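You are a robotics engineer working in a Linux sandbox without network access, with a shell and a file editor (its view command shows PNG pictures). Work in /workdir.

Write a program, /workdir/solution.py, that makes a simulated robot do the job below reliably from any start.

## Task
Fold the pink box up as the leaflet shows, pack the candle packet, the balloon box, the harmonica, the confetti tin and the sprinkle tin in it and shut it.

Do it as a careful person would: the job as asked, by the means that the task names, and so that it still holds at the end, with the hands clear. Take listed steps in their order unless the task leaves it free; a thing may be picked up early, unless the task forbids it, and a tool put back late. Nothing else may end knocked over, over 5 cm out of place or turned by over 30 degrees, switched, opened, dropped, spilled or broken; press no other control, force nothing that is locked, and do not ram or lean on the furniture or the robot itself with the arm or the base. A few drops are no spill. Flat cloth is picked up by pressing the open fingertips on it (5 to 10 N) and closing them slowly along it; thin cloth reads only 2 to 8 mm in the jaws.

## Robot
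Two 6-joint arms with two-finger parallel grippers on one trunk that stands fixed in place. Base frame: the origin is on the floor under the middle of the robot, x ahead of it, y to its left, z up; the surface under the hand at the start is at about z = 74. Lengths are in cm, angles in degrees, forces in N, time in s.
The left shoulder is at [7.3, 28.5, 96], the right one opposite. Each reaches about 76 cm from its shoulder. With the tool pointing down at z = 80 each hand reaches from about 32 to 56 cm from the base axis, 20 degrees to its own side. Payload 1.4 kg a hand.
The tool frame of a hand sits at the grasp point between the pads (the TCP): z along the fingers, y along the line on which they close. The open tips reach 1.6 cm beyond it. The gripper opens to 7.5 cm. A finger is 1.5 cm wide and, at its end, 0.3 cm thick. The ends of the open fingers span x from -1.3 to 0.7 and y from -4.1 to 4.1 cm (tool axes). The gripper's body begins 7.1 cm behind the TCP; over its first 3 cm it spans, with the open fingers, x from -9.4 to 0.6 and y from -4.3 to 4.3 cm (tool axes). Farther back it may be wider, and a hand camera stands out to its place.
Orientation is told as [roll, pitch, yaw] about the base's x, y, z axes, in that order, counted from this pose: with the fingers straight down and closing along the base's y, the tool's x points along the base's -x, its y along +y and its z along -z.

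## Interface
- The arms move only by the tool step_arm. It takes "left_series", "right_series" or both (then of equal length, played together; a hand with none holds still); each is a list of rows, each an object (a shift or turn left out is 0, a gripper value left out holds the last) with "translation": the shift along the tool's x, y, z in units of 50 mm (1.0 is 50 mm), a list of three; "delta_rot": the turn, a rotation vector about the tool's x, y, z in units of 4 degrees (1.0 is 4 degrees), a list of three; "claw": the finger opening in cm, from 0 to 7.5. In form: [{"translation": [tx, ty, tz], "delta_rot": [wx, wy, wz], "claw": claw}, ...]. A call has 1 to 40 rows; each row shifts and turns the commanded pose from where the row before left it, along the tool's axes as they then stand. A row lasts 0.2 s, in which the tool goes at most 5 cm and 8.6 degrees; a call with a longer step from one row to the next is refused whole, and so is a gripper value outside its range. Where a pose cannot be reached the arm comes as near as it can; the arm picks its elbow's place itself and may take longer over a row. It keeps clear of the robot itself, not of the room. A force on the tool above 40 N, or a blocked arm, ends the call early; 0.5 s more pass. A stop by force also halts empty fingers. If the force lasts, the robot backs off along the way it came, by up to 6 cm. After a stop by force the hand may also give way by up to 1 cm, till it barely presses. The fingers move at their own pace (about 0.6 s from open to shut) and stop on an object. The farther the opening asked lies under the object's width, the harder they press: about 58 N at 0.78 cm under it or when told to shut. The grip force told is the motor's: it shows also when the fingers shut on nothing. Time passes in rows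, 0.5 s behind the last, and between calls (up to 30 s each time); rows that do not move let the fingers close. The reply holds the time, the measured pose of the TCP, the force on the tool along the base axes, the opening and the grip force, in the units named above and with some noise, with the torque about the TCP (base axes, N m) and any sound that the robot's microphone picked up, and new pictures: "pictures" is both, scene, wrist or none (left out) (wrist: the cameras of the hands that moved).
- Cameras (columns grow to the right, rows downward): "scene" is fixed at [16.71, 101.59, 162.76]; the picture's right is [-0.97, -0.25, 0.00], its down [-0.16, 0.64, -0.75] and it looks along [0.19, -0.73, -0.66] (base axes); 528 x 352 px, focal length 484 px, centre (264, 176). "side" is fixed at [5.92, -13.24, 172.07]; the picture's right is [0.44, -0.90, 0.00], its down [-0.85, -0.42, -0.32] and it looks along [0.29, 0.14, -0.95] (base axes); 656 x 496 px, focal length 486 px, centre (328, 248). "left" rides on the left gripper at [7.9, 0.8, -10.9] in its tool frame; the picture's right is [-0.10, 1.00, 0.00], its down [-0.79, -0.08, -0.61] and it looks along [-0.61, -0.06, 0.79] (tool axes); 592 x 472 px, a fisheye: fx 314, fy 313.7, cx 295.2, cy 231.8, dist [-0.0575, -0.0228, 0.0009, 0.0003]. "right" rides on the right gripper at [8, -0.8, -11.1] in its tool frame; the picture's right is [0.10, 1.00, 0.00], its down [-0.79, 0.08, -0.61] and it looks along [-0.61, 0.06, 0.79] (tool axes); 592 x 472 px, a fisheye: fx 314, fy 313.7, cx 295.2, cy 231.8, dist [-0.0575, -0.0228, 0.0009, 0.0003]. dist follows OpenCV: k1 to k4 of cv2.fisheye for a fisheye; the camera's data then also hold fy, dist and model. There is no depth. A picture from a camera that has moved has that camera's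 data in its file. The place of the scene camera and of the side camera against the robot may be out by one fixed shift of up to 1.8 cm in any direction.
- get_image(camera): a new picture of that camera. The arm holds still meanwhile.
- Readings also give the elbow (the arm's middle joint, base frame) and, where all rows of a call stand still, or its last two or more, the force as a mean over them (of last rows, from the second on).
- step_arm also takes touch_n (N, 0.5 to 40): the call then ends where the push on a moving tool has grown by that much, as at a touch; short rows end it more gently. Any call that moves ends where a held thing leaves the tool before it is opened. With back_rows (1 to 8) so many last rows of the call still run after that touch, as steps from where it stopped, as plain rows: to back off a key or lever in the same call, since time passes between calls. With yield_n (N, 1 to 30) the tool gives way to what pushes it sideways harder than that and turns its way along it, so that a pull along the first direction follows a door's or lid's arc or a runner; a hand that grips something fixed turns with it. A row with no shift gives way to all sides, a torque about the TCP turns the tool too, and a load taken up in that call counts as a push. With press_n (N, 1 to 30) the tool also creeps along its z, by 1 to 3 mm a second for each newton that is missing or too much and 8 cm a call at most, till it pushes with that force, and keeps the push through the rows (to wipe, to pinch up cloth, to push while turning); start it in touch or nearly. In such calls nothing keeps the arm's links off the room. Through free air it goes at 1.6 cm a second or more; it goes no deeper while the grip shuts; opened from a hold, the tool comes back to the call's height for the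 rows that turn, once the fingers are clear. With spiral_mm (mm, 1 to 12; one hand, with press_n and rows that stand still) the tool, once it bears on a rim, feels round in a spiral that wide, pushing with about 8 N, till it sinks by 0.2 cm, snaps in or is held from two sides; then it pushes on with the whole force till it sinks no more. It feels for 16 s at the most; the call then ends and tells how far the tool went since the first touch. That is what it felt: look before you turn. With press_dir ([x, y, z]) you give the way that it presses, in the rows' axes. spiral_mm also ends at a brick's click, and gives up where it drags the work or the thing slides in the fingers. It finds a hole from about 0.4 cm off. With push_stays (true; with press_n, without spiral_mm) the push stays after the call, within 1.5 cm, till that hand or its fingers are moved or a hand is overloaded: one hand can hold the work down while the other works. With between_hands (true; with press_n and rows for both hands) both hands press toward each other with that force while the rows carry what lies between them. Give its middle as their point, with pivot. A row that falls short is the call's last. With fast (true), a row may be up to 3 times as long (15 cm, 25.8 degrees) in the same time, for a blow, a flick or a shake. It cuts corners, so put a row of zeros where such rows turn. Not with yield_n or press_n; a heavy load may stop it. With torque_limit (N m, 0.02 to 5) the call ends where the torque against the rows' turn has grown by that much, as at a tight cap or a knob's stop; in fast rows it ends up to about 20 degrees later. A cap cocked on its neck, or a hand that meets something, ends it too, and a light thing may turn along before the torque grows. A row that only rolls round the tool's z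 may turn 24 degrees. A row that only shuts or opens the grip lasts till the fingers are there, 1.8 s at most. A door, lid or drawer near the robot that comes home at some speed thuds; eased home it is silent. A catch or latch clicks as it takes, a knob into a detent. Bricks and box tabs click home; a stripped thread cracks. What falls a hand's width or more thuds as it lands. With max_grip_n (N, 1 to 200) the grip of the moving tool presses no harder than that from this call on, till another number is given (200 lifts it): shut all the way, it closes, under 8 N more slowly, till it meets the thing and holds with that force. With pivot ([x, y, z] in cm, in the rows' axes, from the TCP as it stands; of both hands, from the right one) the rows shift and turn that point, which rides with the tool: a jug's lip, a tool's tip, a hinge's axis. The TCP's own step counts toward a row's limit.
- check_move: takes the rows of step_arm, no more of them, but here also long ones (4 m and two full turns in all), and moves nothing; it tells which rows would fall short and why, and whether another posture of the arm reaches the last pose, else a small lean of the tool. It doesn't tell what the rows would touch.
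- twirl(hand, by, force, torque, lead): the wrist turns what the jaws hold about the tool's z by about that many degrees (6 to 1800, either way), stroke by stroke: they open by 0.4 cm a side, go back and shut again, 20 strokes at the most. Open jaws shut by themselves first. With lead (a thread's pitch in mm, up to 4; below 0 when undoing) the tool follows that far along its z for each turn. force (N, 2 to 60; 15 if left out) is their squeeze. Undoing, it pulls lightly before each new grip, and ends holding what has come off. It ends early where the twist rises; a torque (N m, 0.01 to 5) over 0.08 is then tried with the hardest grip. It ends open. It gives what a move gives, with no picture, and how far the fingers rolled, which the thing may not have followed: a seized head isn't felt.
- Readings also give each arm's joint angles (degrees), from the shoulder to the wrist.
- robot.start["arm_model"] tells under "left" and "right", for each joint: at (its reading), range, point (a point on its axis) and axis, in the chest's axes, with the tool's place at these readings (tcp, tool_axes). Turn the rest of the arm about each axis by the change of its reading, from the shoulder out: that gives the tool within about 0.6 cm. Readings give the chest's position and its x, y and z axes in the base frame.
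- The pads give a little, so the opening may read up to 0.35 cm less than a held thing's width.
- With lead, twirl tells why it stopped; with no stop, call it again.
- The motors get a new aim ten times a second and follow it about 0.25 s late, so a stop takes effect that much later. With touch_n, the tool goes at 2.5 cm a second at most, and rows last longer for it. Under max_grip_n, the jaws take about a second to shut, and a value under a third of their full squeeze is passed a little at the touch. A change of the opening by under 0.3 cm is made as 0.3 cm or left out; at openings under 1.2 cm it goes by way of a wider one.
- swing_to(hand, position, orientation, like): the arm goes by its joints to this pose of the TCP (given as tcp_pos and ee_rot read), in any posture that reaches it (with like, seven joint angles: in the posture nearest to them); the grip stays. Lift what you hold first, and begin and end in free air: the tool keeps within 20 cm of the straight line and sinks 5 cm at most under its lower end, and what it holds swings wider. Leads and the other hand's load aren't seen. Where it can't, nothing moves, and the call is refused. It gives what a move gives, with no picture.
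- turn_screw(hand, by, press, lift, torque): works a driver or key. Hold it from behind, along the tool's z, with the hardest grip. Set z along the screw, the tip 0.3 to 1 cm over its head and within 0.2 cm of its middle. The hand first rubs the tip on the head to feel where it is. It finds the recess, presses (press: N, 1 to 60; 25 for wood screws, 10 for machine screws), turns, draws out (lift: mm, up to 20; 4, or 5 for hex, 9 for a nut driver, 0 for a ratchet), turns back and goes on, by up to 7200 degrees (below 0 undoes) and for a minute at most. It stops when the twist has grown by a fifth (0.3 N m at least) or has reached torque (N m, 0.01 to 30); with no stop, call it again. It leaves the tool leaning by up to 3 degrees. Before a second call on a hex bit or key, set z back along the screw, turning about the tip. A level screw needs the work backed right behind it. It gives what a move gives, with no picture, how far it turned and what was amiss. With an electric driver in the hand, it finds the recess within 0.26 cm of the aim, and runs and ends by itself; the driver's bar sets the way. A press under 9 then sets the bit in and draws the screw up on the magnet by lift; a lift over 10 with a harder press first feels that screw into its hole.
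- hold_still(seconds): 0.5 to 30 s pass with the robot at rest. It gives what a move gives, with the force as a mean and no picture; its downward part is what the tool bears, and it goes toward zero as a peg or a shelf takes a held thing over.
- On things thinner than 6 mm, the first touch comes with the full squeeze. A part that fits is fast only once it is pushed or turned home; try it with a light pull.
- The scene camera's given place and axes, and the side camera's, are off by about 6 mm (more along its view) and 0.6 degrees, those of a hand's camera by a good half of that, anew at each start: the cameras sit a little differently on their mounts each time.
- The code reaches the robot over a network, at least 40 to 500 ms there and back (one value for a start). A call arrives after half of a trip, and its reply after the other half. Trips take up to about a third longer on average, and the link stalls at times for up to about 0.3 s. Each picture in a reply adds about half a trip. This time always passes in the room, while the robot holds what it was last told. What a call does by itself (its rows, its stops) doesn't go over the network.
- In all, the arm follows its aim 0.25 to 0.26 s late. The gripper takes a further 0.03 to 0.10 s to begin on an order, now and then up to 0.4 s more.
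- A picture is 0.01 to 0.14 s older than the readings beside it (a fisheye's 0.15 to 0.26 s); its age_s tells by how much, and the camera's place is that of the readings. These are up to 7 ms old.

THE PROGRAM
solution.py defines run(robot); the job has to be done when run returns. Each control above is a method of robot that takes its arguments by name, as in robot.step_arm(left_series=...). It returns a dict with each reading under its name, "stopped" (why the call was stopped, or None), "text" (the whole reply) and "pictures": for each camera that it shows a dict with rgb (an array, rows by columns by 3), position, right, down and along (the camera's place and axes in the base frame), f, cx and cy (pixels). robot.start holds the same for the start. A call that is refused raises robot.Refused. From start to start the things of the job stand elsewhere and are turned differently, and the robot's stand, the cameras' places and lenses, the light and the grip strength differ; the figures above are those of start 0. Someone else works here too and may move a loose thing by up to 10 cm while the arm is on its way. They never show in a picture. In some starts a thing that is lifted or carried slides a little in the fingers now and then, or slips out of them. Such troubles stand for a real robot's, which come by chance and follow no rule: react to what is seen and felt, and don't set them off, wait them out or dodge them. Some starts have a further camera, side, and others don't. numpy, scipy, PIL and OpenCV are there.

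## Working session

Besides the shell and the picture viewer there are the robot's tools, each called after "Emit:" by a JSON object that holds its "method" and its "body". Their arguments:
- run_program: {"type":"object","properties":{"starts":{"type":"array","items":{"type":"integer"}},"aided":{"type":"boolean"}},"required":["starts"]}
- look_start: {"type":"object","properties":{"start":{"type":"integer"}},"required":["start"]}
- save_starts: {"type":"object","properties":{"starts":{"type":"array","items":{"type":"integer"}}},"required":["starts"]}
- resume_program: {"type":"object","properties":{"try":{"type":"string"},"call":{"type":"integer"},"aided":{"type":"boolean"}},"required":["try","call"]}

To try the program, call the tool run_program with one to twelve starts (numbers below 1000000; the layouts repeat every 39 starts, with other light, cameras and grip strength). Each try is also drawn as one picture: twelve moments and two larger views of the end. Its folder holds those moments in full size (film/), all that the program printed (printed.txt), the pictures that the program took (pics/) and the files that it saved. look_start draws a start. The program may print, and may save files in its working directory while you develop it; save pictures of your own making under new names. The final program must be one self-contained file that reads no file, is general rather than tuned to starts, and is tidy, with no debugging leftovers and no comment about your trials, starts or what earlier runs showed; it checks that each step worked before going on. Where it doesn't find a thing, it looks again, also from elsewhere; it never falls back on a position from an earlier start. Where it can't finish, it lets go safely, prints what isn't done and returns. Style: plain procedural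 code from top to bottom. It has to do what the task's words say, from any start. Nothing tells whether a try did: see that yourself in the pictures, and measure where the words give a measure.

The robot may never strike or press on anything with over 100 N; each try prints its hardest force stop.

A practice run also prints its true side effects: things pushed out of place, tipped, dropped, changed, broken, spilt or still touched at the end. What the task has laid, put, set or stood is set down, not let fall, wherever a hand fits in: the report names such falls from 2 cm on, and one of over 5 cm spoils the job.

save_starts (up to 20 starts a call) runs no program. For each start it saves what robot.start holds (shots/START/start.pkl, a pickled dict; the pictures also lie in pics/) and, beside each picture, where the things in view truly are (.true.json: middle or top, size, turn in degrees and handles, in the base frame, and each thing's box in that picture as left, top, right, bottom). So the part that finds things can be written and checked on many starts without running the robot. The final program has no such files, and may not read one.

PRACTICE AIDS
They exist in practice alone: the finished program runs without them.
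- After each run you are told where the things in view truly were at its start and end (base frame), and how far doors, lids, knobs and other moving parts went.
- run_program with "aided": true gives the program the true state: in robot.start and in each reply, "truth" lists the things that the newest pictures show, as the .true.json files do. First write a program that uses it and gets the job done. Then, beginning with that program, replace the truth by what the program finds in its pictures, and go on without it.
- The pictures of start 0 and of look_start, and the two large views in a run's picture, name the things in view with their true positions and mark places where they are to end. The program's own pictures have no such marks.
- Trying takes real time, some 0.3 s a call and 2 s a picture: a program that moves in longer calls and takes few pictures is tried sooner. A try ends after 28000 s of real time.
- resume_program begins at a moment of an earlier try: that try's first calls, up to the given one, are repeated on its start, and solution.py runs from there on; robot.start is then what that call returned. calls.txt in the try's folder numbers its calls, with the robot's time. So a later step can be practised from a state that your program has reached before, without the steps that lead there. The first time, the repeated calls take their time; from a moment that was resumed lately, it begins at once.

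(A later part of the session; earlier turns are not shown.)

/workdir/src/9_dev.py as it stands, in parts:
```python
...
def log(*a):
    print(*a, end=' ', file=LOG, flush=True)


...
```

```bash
    def pose(flip, lean, out=0.):
        return jaws(world['box'] @ frame(rz(180), [0, -.5, THICK]), 63, polar(out + corner(lean), 63) + [0, 0, .15], flip, 0, lean)

    flip, lean = choose('right', lambda flip, lean: [pose(flip, lean), pose(flip, lean, 7)])
    come('right', lambda: pose(flip, lean, 6), 0, height=1)
    go('right', pose(flip, lean, .8), step=1.5)
    go('right', pose(flip, lean), step=.4)
    go('right', push=[0, 0, -15], point=tip(flip), rows=4)
    send()
    return pose(flip, lean, 7)


def tuck_ear(end):
    """Folds a back ear flat against its side, so that it springs back no further than square."""
    sx, name = (-1 if end == 'L' else 1), 'back ear' + end
    start = angle(name) - 38

    def pose(a, flip, lean, z=2.3):
        return jaws(world['box'] @ frame(rz(90), [sx * (9.65 - 2.9 * sin(a)), 6.33 + 2.9 * cos(a), z]), 90, [0, 0, 0], flip, 0, lean)

    way = choose('left', lambda *way: [pose(start, *way, 9), pose(start, *way), pose(90, *way), pose(155, *way)], (0, 15, -15))
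    come('left', lambda: pose(start, *way), 0, name)
    settle('left')
    axes = world['box'][:3, :3]
    for a in np.linspace(start, 150, 9)[1:]:
        go('left', pose(a, *way), step=1., push=axes @ [-sx * cos(a), -sin(a), 0])
    go('left', pose(157, *way), push=axes @ [sx * 2.5, 0, 0], rows=2)
    send()
    go('left', pose(140, *way), rows=2)
    go('left', pose(140, *way, 8))
    send()
    look('left', name)


def lid_pose(total):
    """The lid's pose when it has turned by so much in all: the back wall stands up first."""
    back = min(total, 88)
    return world['box'] @ folded({'back': back, 'lid': total - back})['lid']


def lid_turn():
    return angle('back') + angle('lid')


def lift_lid():
    """Raises back wall and lid by a wing, far enough for a finger to get under them."""
    def pose(total, flip, z=1.1):
        return jaws(lid_pose(total) @ frame(rz(90), [-9.22, 17.5, 0]), 90, [0, 0, z], flip, 0, 35)

    flip, _ = choose('left', lambda flip, _: [pose(total, flip) for total in (0, 30, 56)], (0,))
    come('left', lambda: pose(lid_turn(), flip), 3, 'back', 'lid')
    settle('left')
    go('left', claw=0)
    wait('left', 4)
    send(max_grip_n=20)
    for total in np.linspace(lid_turn(), 56, 11)[1:]:
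        go('left', pose(total, flip), step=1.5, push=lid_pose(total)[:3, 2] * 1.5)
    for total in (49, 42, 35):
        go('left', pose(total, flip), step=1.5)
    go('left', claw=3)
    wait('left', 2)
    go('left', pose(35, flip, 7))
    send(max_grip_n=200)
    look('left', 'back', 'lid')


def lid_finger(total, flip, lean, off=0.):
    """Pose of the left hand with its fingertips on the outside of the lid, near the flap."""
    rise = np.interp(total, (30, 170), (55, 70))
    place = put(inv(world['box']) @ lid_pose(total), [0, 23, 0]) - polar(2.3, max(total, rise + 23), -.3 - off)
    return jaws(world['box'], rise, place, flip, 0, lean)


def push_lid(goal, last):
    """Puts a finger behind the lid and pushes it round to goal. Returns the flip and lean, which serve up to last."""
    way = choose('left', lambda *way: [lid_finger(total, *way) for total in (lid_turn(), goal, last)], (0, 15, -15, 30, -30))
    come('left', lambda: lid_finger(lid_turn(), *way, 2.5), 0, 'back', 'lid')
    go('left', lid_finger(lid_turn(), *way, 1), step=1.5)
    for total in np.linspace(lid_turn(), goal, int((goal - lid_turn()) / 10) + 2)[1:]:
        go('left', lid_finger(total, *way), push=lid_pose(total)[:3, 2] * 2, step=1.2)
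    send()
    return way


def stand_lid():
    """Creases the back wall and the lid, and lets them spring back to where they rest."""
    way = push_lid(115, 115)
    for total in (110, 90, 70, 55):
        go('left', lid_finger(total, *way), step=1.5)
    go('left', lid_finger(55, *way, 3))
    lift_off('left')
    send()
    look('left', 'back', 'lid')


def shut_lid():
    """The left hand shuts the lid while the right one pins the box and guides the flap in behind the front wall."""
    press_ridge(-1.25, 56, 14)
    way = push_lid(135, 180)
    for total, force in ((145, 2), (152, 3), (158, 4), (163, 5), (166, 6), (168, 8)):
        go('left', lid_finger(total, *way), push=[0, 0, -force], step=1.2, rows=2)
        send()
        look('left', 'back', 'lid')
    go('right', rows=3)
    go('right', shift(arm['right']['aim'], world['box'][:3, :3] @ [0, -2, 1.3]), step=.4)
    lift_off('right', 6)
    send()
    look('left', 'back', 'lid')
    for force in (7, 12):
        go('left', lid_finger(180, *way), push=[0, 0, -force], rows=3)
        send()
        look('left', 'back', 'lid')
    go('left', rows=4)
    for total in (170, 150, 120):
        go('left', lid_finger(total, *way), step=.7)
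        send()
        look('left', 'back', 'lid')
E
cat > 6_main.py <<'E'


# ---------------------------------------------------------------- the job

def prepare():
    begin()
    find_blank()
    aside('right')
    survey('left')
    survey('right')


def raise_sides():
    first = max(('sideL', 'sideR'), key=lambda name: (name == 'sideL') * 4 + min(
        ease('left', jaws(crease(name), rise, [0, -1, 0], best_flip(name))) for rise in (88, 118)))
    bend(first, 110, 52)
    bring(first, *world['station'])
    world['places'].append(world['box'])
    survey('left', VIEWS[1:4])
    survey('right')
    bend('sideR' if first == 'sideL' else 'sideL', 110, 52)


def fold_front_ears():
    for end in 'LR':
        insist('folding a front ear', lambda: angle('front ear' + end) > 55, lambda: sweep_ear(end))


def crease_hood():
    bring('sideL', *world['station'])
    bend('hood', 110, 45)


def close_front():
    bring('sideL', *world['station'])
    insist('locking the front wall', lambda: angle('inner') > 80 and angle('top') > 85, lock_front, tries=1)


def crease_lid():
    for name, peak, goal in (('flap', 112, 60), ('wingL', 160, 87), ('wingR', 160, 87)):
        bring('sideL', *world['station'])
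        bend(name, peak, goal)


def raise_back():
    bring('sideL', *world['station'])
    aside('left')
    press_ridge()
    for end in 'RL':
        insist('folding a back ear', lambda: angle('back ear' + end) > 85, lambda: tuck_ear(end))
    lift_off('right', 5)
    out = press_floor()
    lift_lid()
    stand_lid()
    go('right', rows=2)
    go('right', out, step=1.5)
    send()


def shut():
    shut_lid()
    for hand in HANDS:
        aside(hand)


STEPS = [prepare, raise_sides, fold_front_ears, crease_hood, close_front, crease_lid, raise_back, shut]


def run(the_robot):
    global robot
    robot = the_robot
    try:
        for step in STEPS:
            step()
    except (Trouble, Unfinished) as why:
        recover()
        print(f'Not done: {why}')
E
cat > 9_dev.py <<'E'


# ================================================================ DEV ONLY
import pickle, os, time, traceback
np.set_printoptions(precision=1, suppress=True, linewidth=200, legacy='1.25')
NAME = {'sideL': 'left side', 'sideR': 'right side', 'front earL': 'left front ear', 'front earR': 'right front ear', 'back earL': 'left back ear',
        'back earR': 'right back ear', 'front': 'front wall', 'top': 'wall top', 'inner': 'inner wall', 'back': 'back wall', 'lid': 'lid',
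        'flap': 'lid flap', 'wingL': 'left lid wing', 'wingR': 'right lid wing'}
SHORT = {n: n.replace('front ear', 'fe').replace('back ear', 'be').replace('side', 's').replace('wing', 'w').replace('front', 'fr').replace('inner', 'in') for n in NAME}


class Rec:
    def __init__(s, r):
        s.r, s.start, s.Refused, s.n, s.f, s.truth = r, r.start, r.Refused, 0, open('log.pkl', 'wb'), r.start.get('truth')

    def note(s, *what):
        pickle.dump(what, s.f); s.f.flush()

    def __getattr__(s, name):
        def call(**k):
            rep = getattr(s.r, name)(**k); s.n += 1
            if rep.get('pictures'): s.truth = rep.get('truth')
            s.note('call', s.n, name, k, {a: b for a, b in rep.items() if a != 'pictures'})
            if rep.get('heard'): log(f"<{rep['heard']}>")
            if rep.get('stopped'): log(f"<STOP {s.n} {rep['stopped'][:70]}>")
            return rep
        return call


def log(*a):
    print(*a, end=' ', file=LOG, flush=True)


def truth():
    return {t['name'].replace('pink box ', ''): t for t in robot.truth or []}


def true_box():
    b = truth().get('pink box')
    return b and frame(rz(b['yaw']), [*b['centre'][:2], TABLE])


def true_angles():
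    t = truth()
    return {n: t[m]['now'] for n, m in NAME.items() if m in t}


def snap(kind, hand, names, picture):
    robot.note(kind, robot.n, hand, names, dict(eye=eye(hand), tool=where(hand), box=world['box'].copy(), angles=dict(world['angles']), claw=opening(hand),
               other=where(other(hand)), other_claw=opening(other(hand)), gauge=world.get('gauge'), truth=robot.truth, lens=arm[hand]['lens'], step=world.get('step')))


def true_look(hand, *names):
    send()
    picture = take(hand); snap('look', hand, names, picture)
    if true_box() is not None:
        world['box'] = world['gauge'] @ true_box()
    world['angles'].update(true_angles())
    names = [k for m in names for k in (HOOD if m == 'hood' else (m,))]; b = truth().get('pink box')
    log(f"[{robot.n}", *[f"{SHORT[k]}={true_angles()[k]:.0f}" if k in true_angles() else SHORT[k] + '?' for k in names],
        '?' if not b else '@%.0f,%.0f/%.0f' % (*b['centre'][:2], b['yaw']) + (f" tilt{b['tilt']}" if b['tilt'] > 1 else '') + ']')


def true_find_blank():
    world['box'] = true_box(); world['places'] = [world['box']]
    world['station'] = (float(np.clip(world['box'][0, 3] + 2, 37, 42)), 14.)


_calibrate = calibrate
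def calibrate():
    _calibrate()
    if true_box() is not None: world['gauge'] = world['box'] @ inv(true_box())
    log('c')


def traced(fn):
    def wrap(*a, **k):
        log(fn.__name__ + ('' if not a or not isinstance(a[0], str) else '(' + a[0] + ')')); r = fn(*a, **k)
        if isinstance(r, float): log(f'>{r:.0f}')
        return r
    return wrap


for _n in 'prise stroke carry sweep_ear anchor raise_front stand_near_side stand_far_side roll_hood squeeze_front press_home press_ridge press_floor tuck_ear lift_lid stand_lid push_lid recover swing'.split():
    if _n in globals(): globals()[_n] = traced(globals()[_n])


def save(name):
    world['now'] = {k: v for k, v in world['now'].items() if k != 'pictures'}
    pickle.dump((arm, world, robot.n), open(name + '.ck', 'wb'))


def restore(path):
    a, w, robot.n = pickle.load(open('/workdir/runs/' + path + '.ck', 'rb'))
    arm.update(a); world.update(w)
    if 'left_tcp_pos' in robot.start: world['now'] = robot.start


def run(the_robot):
    global robot, LOG
    LOG = open('trace.txt', 'w'); robot = Rec(the_robot); steps = STEPS
    names = [s.__name__ for s in STEPS]
    if RESUME:
        restore(RESUME); steps = STEPS[names.index(RESUME.split('/')[1]) + 1:]
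    try:
        for step in steps:
            world['step'] = step.__name__; log(f'\n{step.__name__.upper()} {robot.n}:'); step(); send(); save(step.__name__)
            if step.__name__ == UNTIL: break
        print('end', robot.n, {SHORT[k]: round(v) for k, v in world['angles'].items()})
    except (Trouble, Unfinished) as why:
        log('\nFAILED', why, traceback.format_exc().split('\n')[-8:-2:2]); print('FAILED in', world['step'], robot.n, str(why)[:100])
        if not DRY: recover()
DRY = False
E
cat > /workdir/tools/build.py <<'E'
"""build.py [final] [resume=RUN/STEP] [until=STEP] [true=look,find_blank] [extra=file]"""
import sys,glob
o=dict(a.split('=') if '=' in a else (a,1) for a in sys.argv[1:])
s=''.join(open(f).read() for f in sorted(glob.glob('/workdir/src/[1-8]_*.py')))
if 'final' not in o:
    s+=open('/workdir/src/9_dev.py').read()+f"RESUME={o.get('resume')!r};UNTIL={o.get('until')!r}\n"
    for n in filter(None,o.get('true','').split(',')): s+=f'{n}=true_{n}\n'
    if 'extra' in o: s+=open(o['extra']).read()
open('/workdir/solution.py','w').write(s)
E
cat > /workdir/tools/dry2.py <<'E'
"""Kinematics-only dry run of the dev build: dry2.py START..."""
import sys,os,types;sys.path.insert(0,'/workdir/tools');os.chdir('/workdir/tmp')
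import numpy as np,common
def one(s):
    M=types.ModuleType('sol');exec(compile(open('/workdir/solution.py').read(),'solution.py','exec'),M.__dict__);M.DRY=True
    st=common.start(s);st['truth']=list(common.truth(s).values());A,W=M.arm,M.world
    class Fake:
        Refused=KeyError;start=st
        def reply(f):
            r={'stopped':None}
            for h in M.HANDS:
                q=M.joints_of(h,A[h]['aim'])-A[h]['offset'];T=M.pose_of(h,q)
                r.update({h+'_tcp_pos':T[:3,3],h+'_ee_rot':M.Rotation.from_matrix(T[:3,:3]@M.DOWN).as_euler('xyz',degrees=True),h+'_joint angles':np.insert(q,2,0),h+'_grip_width':max(A[h]['claw'],.2),h+'_contact_force':[0,0,0],h+'_grasp_force':10})
            return r
        def step_arm(f,**k):
            for h in M.HANDS:
                for r in k.get(h+'_series',[]): assert np.linalg.norm(r['translation'])<1 and np.linalg.norm(r['delta_rot'])<2.14,r
            return f.reply()
        def swing_to(f,**k): return f.reply()
        def hold_still(f,**k): return f.reply()
        def get_image(f,camera): return {'pictures':{camera:st['pictures'][camera]}}
    go0=M.go
    def go(h,*a,**k):
        q0=M.joints_of(h,A[h]['aim']);go0(h,*a,**k);q1=M.joints_of(h,A[h]['aim']);bad={}
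        for t in(.25,.5,.75,1):
            q=q0+(q1-q0)*t;b=M.balls(h,q)
            for n,v in(('arms',M.clearance(h,q)-1),('table',(b[:-2,2]-M.RADII[:-2]).min()-74),('body',(b[7:,0]-M.RADII[7:]).min()-17),('margin',M.margin(q)-3)):
                if v<bad.get(n,0): bad[n]=round(float(v),1)
        if M.margin(q1+A[h]['sag'])<0: bad['cmd']=1
        if bad: M.log('!!',h[0],sys._getframe(1).f_code.co_name,bad)
    M.go=go;G=W['angles']
    M.look=lambda h,*n:M.send()
    M.fit_camera=lambda p,c:(c,[],np.zeros(0))
    def after(n,fn):
        f=getattr(M,n)
        def w(*a,**k): r=f(*a,**k);fn(r,*a);return r
        setattr(M,n,w)
    key=lambda n:'top' if n=='hood' else n
    after('prise',lambda r,n,*a:G.update({key(n):7}))
    after('stroke',lambda r,n,*a:(G.update({key(n):.55*(r-10)+(12 if r>111 else 0)-(15 if r>150 and G[key(n)]<55 else 0)+8*(n=='hood')}),M.log(len(A['left']['rows']))))
    after('sweep_ear',lambda r,e:G.update({'front ear'+e:70}));after('tuck_ear',lambda r,e:G.update({'back ear'+e:92}))
    after('raise_front',lambda r:G.update(front=88));after('stand_far_side',lambda r:G.update(sideL=76,sideR=76))
    after('squeeze_front',lambda r:G.update(front=90,top=90,inner=90,sideL=90,sideR=90));after('lift_lid',lambda r:G.update(back=28));after('stand_lid',lambda r:G.update(back=45,lid=10))
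    if os.path.exists('/workdir/tools/dry_more.py'): exec(open('/workdir/tools/dry_more.py').read(),dict(locals(),**globals()))
    M.run(Fake());print(s,open('trace.txt').read())
for s in sys.argv[1:]: one(int(s))
E
cd /workdir && python tools/build.py true=look,find_blank && python tools/dry2.py 35 2>&1 | tail -30
```

```text
end 241 {'sL': 90, 'sR': 90, 'feL': 70, 'feR': 70, 'top': 90, 'fr': 90, 'in': 90, 'flap': 68, 'wL': 95, 'wR': 95, 'beR': 92, 'beL': 92, 'back': 45, 'lid': 10}
35 
PREPARE 0: 
RAISE_SIDES 28: prise(sideL) stroke(sideL) 0 stroke(sideL) >60 0 stroke(sideL) >92 0 stroke(sideL) >110 0 carry(sideL) prise(sideR) stroke(sideR) 0 stroke(sideR) >60 0 stroke(sideR) >92 0 stroke(sideR) >110 0 
FOLD_FRONT_EARS 82: sweep_ear(L) sweep_ear(R) 
CREASE_HOOD 90: prise(hood) stroke(hood) >42 0 stroke(hood) >84 0 
CLOSE_FRONT 102: anchor raise_front swing(right) >78 !! l lift_off {'arms': -0.9} stand_near_side stand_far_side roll_hood !! l roll_hood {'arms': -0.0} swing(left) !! l swing {'arms': -0.2} >253 >253 squeeze_front !! l squeeze_front {'arms': -0.2} !! r front_step {'arms': -0.1} !! l lift_off {'arms': -0.7} !! r front_step {'arms': -0.6} !! r front_step {'arms': -0.3} press_home 
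CREASE_LID 151: prise(flap) stroke(flap) 0 stroke(flap) >60 0 stroke(flap) >112 0 prise(wingL) stroke(wingL) 0 stroke(wingL) >60 0 stroke(wingL) >160 0 stroke(wingL) >161 0 prise(wingR) stroke(wingR) 0 stroke(wingR) >60 0 stroke(wingR) >160 0 stroke(wingR) >161 0 
RAISE_BACK 197: press_ridge tuck_ear(R) tuck_ear(L) press_floor lift_lid stand_lid push_lid 
SHUT 222: press_ridge push_lid 
```

Emit:
{"method": "run_program", "body": {"starts": [0,14,35,32], "aided": true}}

```text
start 0: the program ran to its end; ended at 406 s after 202 calls; force stops 2, the hardest at 42 N; side effects: none; picture: runs/094_start0/film.png
truly, at the start (base frame, cm): pink box middle [39.1, 12.3, 74.1], turned -16.0 degrees; candle packet middle [27.5, -11.7, 74.8], turned 117.0 degrees; pink box inside top [39.1, 12.4, 74.3], turned -16.0 degrees; balloon box middle [37.3, -28.3, 74.9], turned -47.0 degrees; harmonica middle [35.4, -16.1, 74.8], turned -105.0 degrees; confetti tin middle [50.6, -19.9, 74.8], turned 65.0 degrees; sprinkle tin middle [29.3, -25.9, 74.9], turned -146.0 degrees; pink box left front ear middle [25.5, 7.0, 74.1], turned to 0.0 degrees (shut 90.0, open 0.0); pink box inner wall middle [35.5, -0.4, 74.1], turned to 0.0 degrees (shut 90.0, open 0.0); pink box wall top middle [36.1, 1.8, 74.1], turned to -0.0 degrees (shut 90.0, open 0.0); pink box front wall middle [36.7, 4.0, 74.1], turned to -0.0 degrees (shut 90.0, open 0.0); pink box left side middle [27.9, 15.4, 74.1], turned to 0.0 degrees (shut 90.0, open 0.0); pink box right front ear middle [47.9, 0.7, 74.1], turned to 0.0 degrees (shut 90.0, open 0.0); pink box left back ear middle [30.2, 23.6, 74.1], turned to 0.0 degrees (shut 90.0, open 0.0); pink box back wall middle [41.4, 20.6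, 74.1], turned to -0.0 degrees (shut 90.0, open 0.0); pink box right side middle [50.2, 9.2, 74.1], turned to 0.0 degrees (shut 90.0, open 0.0)
truly, at the end (base frame, cm): pink box middle [41.0, 14.7, 74.2], turned 0.0 degrees; candle packet middle [27.5, -11.7, 74.8], turned 117.0 degrees; pink box inside top [41.0, 14.9, 74.3], turned 0.0 degrees; balloon box middle [37.3, -28.3, 74.9], turned -47.0 degrees; harmonica middle [35.4, -16.1, 74.8], turned -105.0 degrees; confetti tin middle [50.6, -19.9, 74.8], turned 65.0 degrees; sprinkle tin middle [29.3, -25.9, 74.9], turned -146.0 degrees; pink box right side middle [52.6, 14.7, 74.2], turned to 0.2 degrees (shut 90.0, open 0.0); pink box right back ear middle [52.6, 23.2, 74.2], turned to 0.2 degrees (shut 90.0, open 0.0); pink box right front ear middle [52.5, 5.9, 74.2], turned to 0.1 degrees (shut 90.0, open 0.0); pink box back wall middle [41.0, 23.3, 74.2], turned to -0.0 degrees (shut 90.0, open 0.0); pink box front wall middle [40.9, 6.1, 74.2], turned to 0.0 degrees (shut 90.0, open 0.0); pink box wall top middle [40.9, 3.8, 74.2], turned to -0.0 degrees (shut 90.0, open 0.0); pink box right lid wing middle [51.7, 31.6, 74.2], turned to 0.2 degrees (shut 90.0, open 0.0); pink box inner wall middle [40.9, 1.5, 74.2], turned to -0.0 degrees (shut 90.0, open 0.0); pink box lid middle [41.0, 31.4, 74.2], turned to 0.0 degrees (shut 90.0, open 0.0)
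truly, parts that move: pink box left front ear turns from 90 (shut) to 0 (open) degrees: 0 at the start, 0 to 0.1 on the way, 0.1 at the end; pink box inner wall turns from 90 (shut) to 0 (open) degrees: 0 at the start, 0 to 0 on the way, -0 at the end; pink box wall top turns from 90 (shut) to 0 (open) degrees: -0 at the start, -0 to -0 on the way, -0 at the end; pink box front wall turns from 90 (shut) to 0 (open) degrees: -0 at the start, -0 to 0.3 on the way, 0 at the end; pink box left side turns from 90 (shut) to 0 (open) degrees: 0 at the start, 0 to 89.2 on the way, 52.5 at the end; pink box right front ear turns from 90 (shut) to 0 (open) degrees: 0 at the start, 0 to 0.1 on the way, 0.1 at the end; pink box left back ear turns from 90 (shut) to 0 (open) degrees: 0 at the start, 0 to 0 on the way, 0 at the end; pink box back wall turns from 90 (shut) to 0 (open) degrees: -0 at the start, -0 to -0 on the way, -0 at the end
folding the sideL: stopped in row 6 (left hand): the force on the tool passed its limit at 40 N (the readings are from after the stop); the commanded pose is now the measured one
folding the sideL: stopped in row 11 (left hand): the force on the tool passed its limit at 42 N (the readings are from after the stop); the commanded pose is now the measured one
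folding the sideR: the left hand cannot reach its aim
folding the sideR: the left hand cannot reach its aim
folding the sideR: the left hand cannot reach its aim
folding the sideR: the left hand cannot reach its aim
folding the sideR: the left hand cannot reach its aim
folding the sideR: the left hand cannot reach its aim
folding the sideR: the left hand cannot reach its aim
folding the sideR: the left hand cannot reach its aim
folding the sideR: the left hand cannot reach its aim
folding the sideR: the left hand cannot reach its aim
folding the sideR: the left hand cannot reach its aim
folding the sideR: the left hand cannot reach its aim
folding the sideR: the left hand cannot reach its aim
folding the sideR: the left hand cannot reach its aim
FAILED in raise_sides 199 folding the sideR

start 14: the program ran to its end; ended at 337 s after 188 calls; force stops 0; side effects: none; picture: runs/094_start14/film.png
truly, at the start (base frame, cm): pink box middle [49.1, 17.9, 74.1], turned -3.0 degrees; candle packet middle [49.8, -25.7, 74.8], turned 123.0 degrees; pink box inside top [49.1, 18.1, 74.3], turned -3.0 degrees; balloon box middle [34.6, -26.3, 74.9], turned 124.0 degrees; harmonica middle [25.7, -12.2, 74.8], turned -43.0 degrees; confetti tin middle [52.1, -9.8, 74.8], turned 63.0 degrees; sprinkle tin middle [37.0, -10.5, 74.9], turned 174.0 degrees; pink box left front ear middle [37.1, 9.8, 74.1], turned to 0.0 degrees (shut 90.0, open 0.0); pink box left side middle [37.5, 18.5, 74.1], turned to 0.0 degrees (shut 90.0, open 0.0); pink box front wall middle [48.7, 9.3, 74.1], turned to -0.0 degrees (shut 90.0, open 0.0); pink box wall top middle [48.6, 7.0, 74.1], turned to -0.0 degrees (shut 90.0, open 0.0); pink box inner wall middle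 [48.5, 4.8, 74.1], turned to 0.0 degrees (shut 90.0, open 0.0); pink box left back ear middle [38.0, 27.0, 74.1], turned to 0.0 degrees (shut 90.0, open 0.0); pink box back wall middle [49.6, 26.5, 74.1], turned to -0.0 degrees (shut 90.0, open 0.0); pink box left lid wing middle [39.3, 35.4, 74.1], turned to 0.0 degrees (shut 90.0, open 0.0); pink box right front ear middle [60.3, 8.6, 74.1], turned to 0.0 degrees (shut 90.0, open 0.0)
truly, at the end (base frame, cm): pink box middle [43.7, 14.8, 74.2], turned 1.0 degrees; candle packet middle [49.8, -25.7, 74.8], turned 123.0 degrees; pink box inside top [43.7, 15.0, 74.3], turned 1.0 degrees; balloon box middle [34.6, -26.3, 74.9], turned 124.0 degrees; harmonica middle [25.7, -12.2, 74.8], turned -43.0 degrees; confetti tin middle [52.1, -9.8, 74.8], turned 63.0 degrees; sprinkle tin middle [37.0, -10.5, 74.9], turned 174.0 degrees; pink box right side middle [55.3, 15.0, 74.2], turned to 0.0 degrees (shut 90.0, open 0.0); pink box right back ear middle [55.2, 23.6, 74.2], turned to 0.1 degrees (shut 90.0, open 0.0); pink box right front ear middle [55.4, 6.3, 74.2], turned to 0.0 degrees (shut 90.0, open 0.0); pink box back wall middle [43.6, 23.5, 74.1], turned to -0.0 degrees (shut 90.0, open 0.0); pink box front wall middle [43.8, 6.2, 74.2], turned to 0.0 degrees (shut 90.0, open 0.0); pink box wall top middle [43.9, 3.9, 74.2], turned to 0.0 degrees (shut 90.0, open 0.0); leaflet middle [73.8, 16.3, 87.3], turned -94.0 degrees; pink box right lid wing middle [54.1, 32.0, 74.2], turned to 0.0 degrees (shut 90.0, open 0.0); pink box inner wall middle [43.9, 1.7, 74.2], turned to 0.0 degrees (shut 90.0, open 0.0)
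truly, parts that move: pink box left front ear turns from 90 (shut) to 0 (open) degrees: 0 at the start, 0 to 0.1 on the way, 0.1 at the end; pink box left side turns from 90 (shut) to 0 (open) degrees: 0 at the start, 0 to 89.1 on the way, 58.6 at the end; pink box front wall turns from 90 (shut) to 0 (open) degrees: -0 at the start, -0 to -0 on the way, 0 at the end; pink box wall top turns from 90 (shut) to 0 (open) degrees: -0 at the start, -0 to -0 on the way, 0 at the end; pink box inner wall turns from 90 (shut) to 0 (open) degrees: 0 at the start, 0 to 0 on the way, 0 at the end; pink box left back ear turns from 90 (shut) to 0 (open) degrees: 0 at the start, 0 to 0 on the way, 0 at the end; pink box back wall turns from 90 (shut) to 0 (open) degrees: -0 at the start, -0 to -0 on the way, -0 at the end; pink box left lid wing turns from 90 (shut) to 0 (open) degrees: 0 at the start, 0 to 0 on the way, 0 at the end
folding the sideR: the left hand cannot reach its aim
folding the sideR: the left hand cannot reach its aim
folding the sideR: the left hand cannot reach its aim
folding the sideR: the left hand cannot reach its aim
folding the sideR: the left hand cannot reach its aim
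folding the sideR: the left hand cannot reach its aim
folding the sideR: the left hand cannot reach its aim
folding the sideR: the left hand cannot reach its aim
folding the sideR: the left hand cannot reach its aim
folding the sideR: the left hand cannot reach its aim
folding the sideR: the left hand cannot reach its aim
folding the sideR: the left hand cannot reach its aim
folding the sideR: the left hand cannot reach its aim
folding the sideR: the left hand cannot reach its aim
FAILED in raise_sides 185 folding the sideR

start 35: the program ran to its end; ended at 358 s after 200 calls; force stops 0; side effects: none; picture: runs/094_start35/film.png
truly, at the start (base frame, cm): pink box middle [40.7, 4.7, 74.1], turned 14.0 degrees; candle packet middle [32.0, -19.2, 74.8], turned -130.0 degrees; pink box inside top [40.6, 4.9, 74.3], turned 14.0 degrees; balloon box middle [42.7, -21.8, 74.9], turned 4.0 degrees; harmonica middle [38.5, -31.6, 74.8], turned -1.0 degrees; confetti tin middle [59.4, -16.5, 74.8], turned 159.0 degrees; sprinkle tin middle [50.8, -19.1, 74.9], turned -72.0 degrees; pink box left side middle [29.4, 1.9, 74.1], turned to 0.0 degrees (shut 90.0, open 0.0); pink box left back ear middle [27.4, 10.2, 74.1], turned to 0.0 degrees (shut 90.0, open 0.0); pink box left front ear middle [31.6, -6.6, 74.1], turned to 0.0 degrees (shut 90.0, open 0.0); pink box back wall middle [38.6, 13.1, 74.1], turned to -0.0 degrees (shut 90.0, open 0.0); pink box front wall middle [42.8, -3.7, 74.1], turned to -0.0 degrees (shut 90.0, open 0.0); pink box left lid wing middle [26.2, 18.6, 74.1], turned to 0.0 degrees (shut 90.0, open 0.0); pink box wall top middle [43.3, -5.9, 74.1], turned to -0.0 degrees (shut 90.0, open 0.0); pink box inner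 wall middle [43.9, -8.1, 74.1], turned to 0.0 degrees (shut 90.0, open 0.0); pink box lid middle [36.6, 20.9, 74.1], turned to -0.0 degrees (shut 90.0, open 0.0)
truly, at the end (base frame, cm): pink box middle [43.0, 13.8, 74.2], turned 1.0 degrees; candle packet middle [32.0, -19.2, 74.8], turned -130.0 degrees; pink box inside top [43.0, 14.0, 74.3], turned 1.0 degrees; balloon box middle [42.7, -21.8, 74.9], turned 4.0 degrees; harmonica middle [38.5, -31.6, 74.8], turned -1.0 degrees; confetti tin middle [59.4, -16.5, 74.8], turned 159.0 degrees; sprinkle tin middle [50.8, -19.1, 74.9], turned -72.0 degrees; pink box right side middle [54.6, 14.0, 74.2], turned to 0.0 degrees (shut 90.0, open 0.0); pink box right back ear middle [54.4, 22.5, 74.2], turned to 0.2 degrees (shut 90.0, open 0.0); pink box right front ear middle [54.6, 5.2, 74.2], turned to 0.1 degrees (shut 90.0, open 0.0); pink box back wall middle [42.9, 22.5, 74.2], turned to 0.0 degrees (shut 90.0, open 0.0); pink box front wall middle [43.0, 5.2, 74.2], turned to 0.0 degrees (shut 90.0, open 0.0); pink box wall top middle [43.1, 2.9, 74.2], turned to -0.0 degrees (shut 90.0, open 0.0); pink box right lid wing middle [53.4, 30.9, 74.2], turned to 0.0 degrees (shut 90.0, open 0.0); pink box inner wall middle [43.1, 0.7, 74.2], turned to -0.0 degrees (shut 90.0, open 0.0); pink box lid middle [42.8, 30.6, 74.2], turned to -0.0 degrees (shut 90.0, open 0.0)
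truly, parts that move: pink box left side turns from 90 (shut) to 0 (open) degrees: 0 at the start, 0 to 88.7 on the way, 55.7 at the end; pink box left back ear turns from 90 (shut) to 0 (open) degrees: 0 at the start, 0 to 0 on the way, 0 at the end; pink box left front ear turns from 90 (shut) to 0 (open) degrees: 0 at the start, 0 to 0 on the way, 0 at the end; pink box back wall turns from 90 (shut) to 0 (open) degrees: -0 at the start, -0 to -0 on the way, 0 at the end; pink box front wall turns from 90 (shut) to 0 (open) degrees: -0 at the start, -0 to 0.1 on the way, 0 at the end; pink box left lid wing turns from 90 (shut) to 0 (open) degrees: 0 at the start, 0 to 0 on the way, 0 at the end; pink box wall top turns from 90 (shut) to 0 (open) degrees: -0 at the start, -0 to -0 on the way, -0 at the end; pink box inner wall turns from 90 (shut) to 0 (open) degrees: 0 at the start, 0 to 0 on the way, -0 at the end
folding the sideR: the left hand cannot reach its aim
folding the sideR: the left hand cannot reach its aim
folding the sideR: the left hand cannot reach its aim
folding the sideR: the left hand cannot reach its aim
folding the sideR: the left hand cannot reach its aim
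folding the sideR: the left hand cannot reach its aim
folding the sideR: the left hand cannot reach its aim
folding the sideR: the left hand cannot reach its aim
folding the sideR: the left hand cannot reach its aim
folding the sideR: the left hand cannot reach its aim
folding the sideR: the left hand cannot reach its aim
folding the sideR: the left hand cannot reach its aim
folding the sideR: the left hand cannot reach its aim
folding the sideR: the left hand cannot reach its aim
FAILED in raise_sides 197 folding the sideR

start 32: the program ran to its end; ended at 381 s after 188 calls; force stops 0; side effects: none; picture: runs/094_start32/film.png
truly, at the start (base frame, cm): pink box middle [44.0, 9.8, 74.1], turned 15.0 degrees; candle packet middle [54.3, -30.5, 74.8], turned 23.0 degrees; pink box inside top [44.0, 9.9, 74.3], turned 15.0 degrees; balloon box middle [54.0, -11.6, 74.9], turned -99.0 degrees; harmonica middle [36.4, -12.3, 74.8], turned 165.0 degrees; confetti tin middle [40.0, -21.0, 74.8], turned 108.0 degrees; sprinkle tin middle [51.5, -20.6, 74.9], turned 158.0 degrees; pink box left side middle [32.8, 6.7, 74.1], turned to 0.0 degrees (shut 90.0, open 0.0); pink box left back ear middle [30.6, 14.9, 74.1], turned to 0.0 degrees (shut 90.0, open 0.0); pink box left front ear middle [35.1, -1.7, 74.1], turned to 0.0 degrees (shut 90.0, open 0.0); pink box back wall middle [41.7, 18.1, 74.1], turned to -0.0 degrees (shut 90.0, open 0.0); pink box left lid wing middle [29.3, 23.3, 74.1], turned to 0.0 degrees (shut 90.0, open 0.0); pink box front wall middle [46.3, 1.4, 74.1], turned to -0.0 degrees (shut 90.0, open 0.0); pink box lid middle [39.6, 25.9, 74.1], turned to -0.0 degrees (shut 90.0, open 0.0); pink box wall top middle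 [46.9, -0.8, 74.1], turned to -0.0 degrees (shut 90.0, open 0.0); pink box inner wall middle [47.5, -2.9, 74.1], turned to 0.0 degrees (shut 90.0, open 0.0)
truly, at the end (base frame, cm): pink box middle [43.1, 12.4, 74.2], turned 0.0 degrees; candle packet middle [54.3, -30.5, 74.8], turned 23.0 degrees; pink box inside top [43.1, 12.6, 74.3], turned 0.0 degrees; balloon box middle [54.0, -11.6, 74.9], turned -99.0 degrees; harmonica middle [36.4, -12.3, 74.8], turned 165.0 degrees; confetti tin middle [40.0, -21.0, 74.8], turned 108.0 degrees; sprinkle tin middle [51.5, -20.6, 74.9], turned 158.0 degrees; pink box right side middle [54.7, 12.4, 74.2], turned to 0.1 degrees (shut 90.0, open 0.0); pink box right back ear middle [54.7, 20.9, 74.2], turned to 0.1 degrees (shut 90.0, open 0.0); pink box right front ear middle [54.7, 3.6, 74.2], turned to 0.1 degrees (shut 90.0, open 0.0); pink box back wall middle [43.1, 21.1, 74.2], turned to -0.0 degrees (shut 90.0, open 0.0); pink box front wall middle [43.1, 3.8, 74.2], turned to 0.1 degrees (shut 90.0, open 0.0); pink box wall top middle [43.1, 1.5, 74.2], turned to -0.0 degrees (shut 90.0, open 0.0); leaflet middle [73.9, 12.5, 87.3], turned -96.0 degrees; pink box right lid wing middle [53.8, 29.4, 74.2], turned to 0.0 degrees (shut 90.0, open 0.0); pink box inner wall middle [43.0, -0.7, 74.2], turned to -0.0 degrees (shut 90.0, open 0.0)
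truly, parts that move: pink box left side turns from 90 (shut) to 0 (open) degrees: 0 at the start, 0 to 88.8 on the way, 57.9 at the end; pink box left back ear turns from 90 (shut) to 0 (open) degrees: 0 at the start, 0 to 0 on the way, 0 at the end; pink box left front ear turns from 90 (shut) to 0 (open) degrees: 0 at the start, 0 to 0.1 on the way, 0.1 at the end; pink box back wall turns from 90 (shut) to 0 (open) degrees: -0 at the start, -0 to -0 on the way, -0 at the end; pink box left lid wing turns from 90 (shut) to 0 (open) degrees: 0 at the start, 0 to 0 on the way, 0 at the end; pink box front wall turns from 90 (shut) to 0 (open) degrees: -0 at the start, -0 to 0.2 on the way, 0.1 at the end; pink box lid turns from 90 (shut) to 0 (open) degrees: -0 at the start, -0.1 to -0 on the way, 0 at the end; pink box wall top turns from 90 (shut) to 0 (open) degrees: -0 at the start, -0 to -0 on the way, -0 at the end
folding the sideR: the left hand cannot reach its aim
folding the sideR: the left hand cannot reach its aim
folding the sideR: the left hand cannot reach its aim
folding the sideR: the left hand cannot reach its aim
folding the sideR: the left hand cannot reach its aim
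folding the sideR: the left hand cannot reach its aim
folding the sideR: the left hand cannot reach its aim
folding the sideR: the left hand cannot reach its aim
folding the sideR: the left hand cannot reach its aim
folding the sideR: the left hand cannot reach its aim
folding the sideR: the left hand cannot reach its aim
folding the sideR: the left hand cannot reach its aim
folding the sideR: the left hand cannot reach its aim
folding the sideR: the left hand cannot reach its aim
FAILED in raise_sides 185 folding the sideR
```

```bash
cd /workdir && cat > tools/tr.sh <<'E'
#!/bin/bash
# tr.sh RUN [pattern]: traces of all starts of a run
for d in /workdir/runs/$1_*; do echo "== ${d##*/}"; grep -E "${2:-.}" $d/trace.txt | sed -E 's/( recover)+/ recover/g; s/ c( c)+/ c+/g' | cut -c1-${3:-1500}; done
E
chmod +x tools/tr.sh; tools/tr.sh 094 'RAISE|PREP'
```

```text
== 094_start0
PREPARE 0: c+ 
RAISE_SIDES 29: [31 sL=0 @39,12/-16] [33 sL=0 @39,12/-16] prise(sideL) [39 sL=4 @39,12/-16] prise(sideL) [46 sL=11 @39,12/-16] stroke(sideL) <STOP 47 stopped in row 6 (left hand): the force on the tool passed its limit a> recover [52 sL=11 @39,12/-16] [54 sL=11 @39,12/-16] stroke(sideL) >50 [57 sL=21 @39,12/-16] stroke(sideL) <STOP 59 stopped in row 11 (left hand): the force on the tool passed its limit > recover [64 sL=21 @39,12/-15] [66 sL=21 @39,12/-15] stroke(sideL) >83 [69 sL=35 @40,12/-15] stroke(sideL) >109 [72 sL=52 @40,12/-15] carry(sideL) [74 sL=52 @40,12/-15] [77 sL=52 @41,15/0] c+ [99 sR=0 @41,15/0] [101 sR=0 @41,15/0] prise(sideR) recover [106 sR=0 @41,15/0] [108 sR=0 @41,15/0] prise(sideR) recover [113 sR=0 @41,15/0] [115 sR=0 @41,15/0] prise(sideR) recover [120 sR=0 @41,15/0] [122 sR=0 @41,15/0] prise(sideR) recover [127 sR=0 @41,15/0] [129 sR=0 @41,15/0] prise(sideR)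 recover [134 sR=0 @41,15/0] [136 sR=0 @41,15/0] prise(sideR) recover [141 sR=0 @41,15/0] [143 sR=0 @41,15/0] prise(sideR) recover [148 sR=0 @41,15/0] [150 sR=0 @41,15/0] prise(sideR) recover [155 sR=0 @41,15/0] [157 sR=0 @41,15/0] prise(sideR) recover [162 sR=0 @41,15/0] [164 sR=0 @41,15/0] prise(sideR) recover [169 sR=0 @41,15/0] [171 sR=0 @41,15/0] prise(sideR) recover [176 sR=0 @41,15/0] [178 sR=0 @41,15/0] prise(sideR) recover [183 sR=0 @41,15/0] [185 sR=0 @41,15/0] prise(sideR) recover [190 sR=0 @41,15/0] [192 sR=0 @41,15/0] prise(sideR) recover [197 sR=0 @41,15/0] [199 sR=0 @41,15/0] 
== 094_start14
PREPARE 0: c+ 
RAISE_SIDES 29: [31 sL=0 @49,18/-3] [33 sL=0 @49,18/-3] prise(sideL) [40 sL=4 @49,18/-3] prise(sideL) [46 sL=10 @49,18/-3] stroke(sideL) >49 [49 sL=19 @49,18/-3] stroke(sideL) >77 [52 sL=35 @49,18/-3] stroke(sideL) >101 [55 sL=49 @49,18/-3] stroke(sideL) >111 [58 sL=58 @49,18/-3] carry(sideL) [60 sL=58 @49,18/-3] [63 sL=59 @44,15/1] c+ [85 sR=0 @44,15/1] [87 sR=0 @44,15/1] prise(sideR) recover [92 sR=0 @44,15/1] [94 sR=0 @44,15/1] prise(sideR) recover [99 sR=0 @44,15/1] [101 sR=0 @44,15/1] prise(sideR) recover [106 sR=0 @44,15/1] [108 sR=0 @44,15/1] prise(sideR) recover [113 sR=0 @44,15/1] [115 sR=0 @44,15/1] prise(sideR) recover [120 sR=0 @44,15/1] [122 sR=0 @44,15/1] prise(sideR) recover [127 sR=0 @44,15/1] [129 sR=0 @44,15/1] prise(sideR) recover [134 sR=0 @44,15/1] [136 sR=0 @44,15/1] prise(sideR) recover [141 sR=0 @44,15/1] [143 sR=0 @44,15/1] prise(sideR) recover [148 sR=0 @44,15/1] [150 sR=0 @44,15/1] prise(sideR) recover [155 sR=0 @44,15/1] [157 sR=0 @44,15/1] prise(sideR) recover [162 sR=0 @44,15/1] [164 sR=0 @44,15/1] prise(sideR) recover [169 sR=0 @44,15/1] [171 sR=0 @44,15/1] prise(sideR) recover [176 sR=0 @44,15/1] [178 sR=0 @44,15/1] prise(sideR)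 recover [183 sR=0 @44,15/1] [185 sR=0 @44,15/1] 
== 094_start32
PREPARE 0: c+ 
RAISE_SIDES 29: [31 sL=0 @44,10/15] [33 sL=0 @44,10/15] prise(sideL) [39 sL=1 @44,10/15] prise(sideL) [46 sL=4 @44,10/15] stroke(sideL) >37 [49 sL=16 @44,10/15] stroke(sideL) >58 [52 sL=24 @44,10/15] stroke(sideL) >87 [55 sL=40 @44,10/16] stroke(sideL) >110 [58 sL=58 @44,10/16] carry(sideL) [60 sL=58 @44,10/16] [63 sL=58 @43,12/0] c+ [85 sR=0 @43,12/0] [87 sR=0 @43,12/0] prise(sideR) recover [92 sR=0 @43,12/0] [94 sR=0 @43,12/0] prise(sideR) recover [99 sR=0 @43,12/0] [101 sR=0 @43,12/0] prise(sideR) recover [106 sR=0 @43,12/0] [108 sR=0 @43,12/0] prise(sideR) recover [113 sR=0 @43,12/0] [115 sR=0 @43,12/0] prise(sideR) recover [120 sR=0 @43,12/0] [122 sR=0 @43,12/0] prise(sideR) recover [127 sR=0 @43,12/0] [129 sR=0 @43,12/0] prise(sideR) recover [134 sR=0 @43,12/0] [136 sR=0 @43,12/0] prise(sideR) recover [141 sR=0 @43,12/0] [143 sR=0 @43,12/0] prise(sideR) recover [148 sR=0 @43,12/0] [150 sR=0 @43,12/0] prise(sideR) recover [155 sR=0 @43,12/0] [157 sR=0 @43,12/0] prise(sideR) recover [162 sR=0 @43,12/0] [164 sR=0 @43,12/0] prise(sideR) recover [169 sR=0 @43,12/0] [171 sR=0 @43,12/0] prise(sideR) recover [176 sR=0 @43,12/0] [178 sR=0 @43,12/0] prise(sideR) recover [183 sR=0 @43,12/0] [185 sR=0 @43,12/0] 
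== 094_start35
PREPARE 0: c+ 
RAISE_SIDES 29: [31 sL=0 @41,5/14] [33 sL=0 @41,5/14] prise(sideL) [42 sL=2 @41,5/14] prise(sideL) [51 sL=4 @40,5/14] prise(sideL) [58 sL=10 @40,5/14] stroke(sideL) >48 [61 sL=17 @40,4/14] stroke(sideL) >59 [64 sL=24 @40,4/14] stroke(sideL) >87 [67 sL=41 @40,4/14] stroke(sideL) >110 [70 sL=56 @40,4/14] carry(sideL) [72 sL=56 @40,4/14] [75 sL=56 @43,14/1] c+ [97 sR=0 @43,14/1] [99 sR=0 @43,14/1] prise(sideR) recover [104 sR=0 @43,14/1] [106 sR=0 @43,14/1] prise(sideR) recover [111 sR=0 @43,14/1] [113 sR=0 @43,14/1] prise(sideR) recover [118 sR=0 @43,14/1] [120 sR=0 @43,14/1] prise(sideR) recover [125 sR=0 @43,14/1] [127 sR=0 @43,14/1] prise(sideR) recover [132 sR=0 @43,14/1] [134 sR=0 @43,14/1] prise(sideR) recover [139 sR=0 @43,14/1] [141 sR=0 @43,14/1] prise(sideR) recover [146 sR=0 @43,14/1] [148 sR=0 @43,14/1] prise(sideR) recover [153 sR=0 @43,14/1] [155 sR=0 @43,14/1] prise(sideR) recover [160 sR=0 @43,14/1] [162 sR=0 @43,14/1] prise(sideR) recover [167 sR=0 @43,14/1] [169 sR=0 @43,14/1] prise(sideR) recover [174 sR=0 @43,14/1] [176 sR=0 @43,14/1] prise(sideR) recover [181 sR=0 @43,14/1] [183 sR=0 @43,14/1] prise(sideR) recover [188 sR=0 @43,14/1] [190 sR=0 @43,14/1] prise(sideR) recover [195 sR=0 @43,14/1] [197 sR=0 @43,14/1] 
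```

```bash
cd /workdir && cat > tools/lg.py <<'E'
import pickle
def load(path):
    out=[]
    with open('/workdir/runs/'+path+'/log.pkl','rb') as f:
        while True:
            try: out.append(pickle.load(f))
            except EOFError: return out
E
python - <<'E'
import sys;sys.path.insert(0,'tools');from lg import load
import numpy as np
for s in(0,14,32,35):
    print(s,[(e[1],np.round(e[4]['left_contact_force']).astype(int).tolist()) for e in load(f'094_start{s}') if e[0]=='call' and e[2]=='step_arm' and e[1]<75 and np.linalg.norm(e[4]['left_contact_force'])>15])
E
```

```text
0 [(35, [3, 0, 32]), (36, [-2, 2, 29]), (42, [5, 0, 29]), (43, [-2, 2, 30]), (55, [-1, 2, 29]), (58, [-2, 1, 29]), (67, [-1, 4, 32]), (70, [-2, 2, 29])]
14 [(36, [2, 1, 25]), (37, [-1, 1, 24]), (42, [0, 0, 26]), (43, [-1, 0, 24]), (47, [0, 0, 24]), (50, [0, 1, 24]), (53, [0, 0, 25]), (56, [-1, 1, 24])]
32 [(35, [2, 0, 28]), (36, [0, 0, 25]), (42, [2, 0, 27]), (43, [-1, -1, 25]), (47, [0, 1, 25]), (50, [1, 0, 26]), (53, [0, 0, 27]), (56, [-1, 0, 26])]
35 [(38, [1, 0, 28]), (39, [0, 1, 28]), (47, [1, 0, 28]), (48, [-1, 1, 27]), (54, [3, 1, 27]), (55, [0, 0, 27]), (59, [2, 1, 27]), (62, [0, 0, 28]), (65, [1, 1, 27]), (68, [2, -1, 26])]
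```

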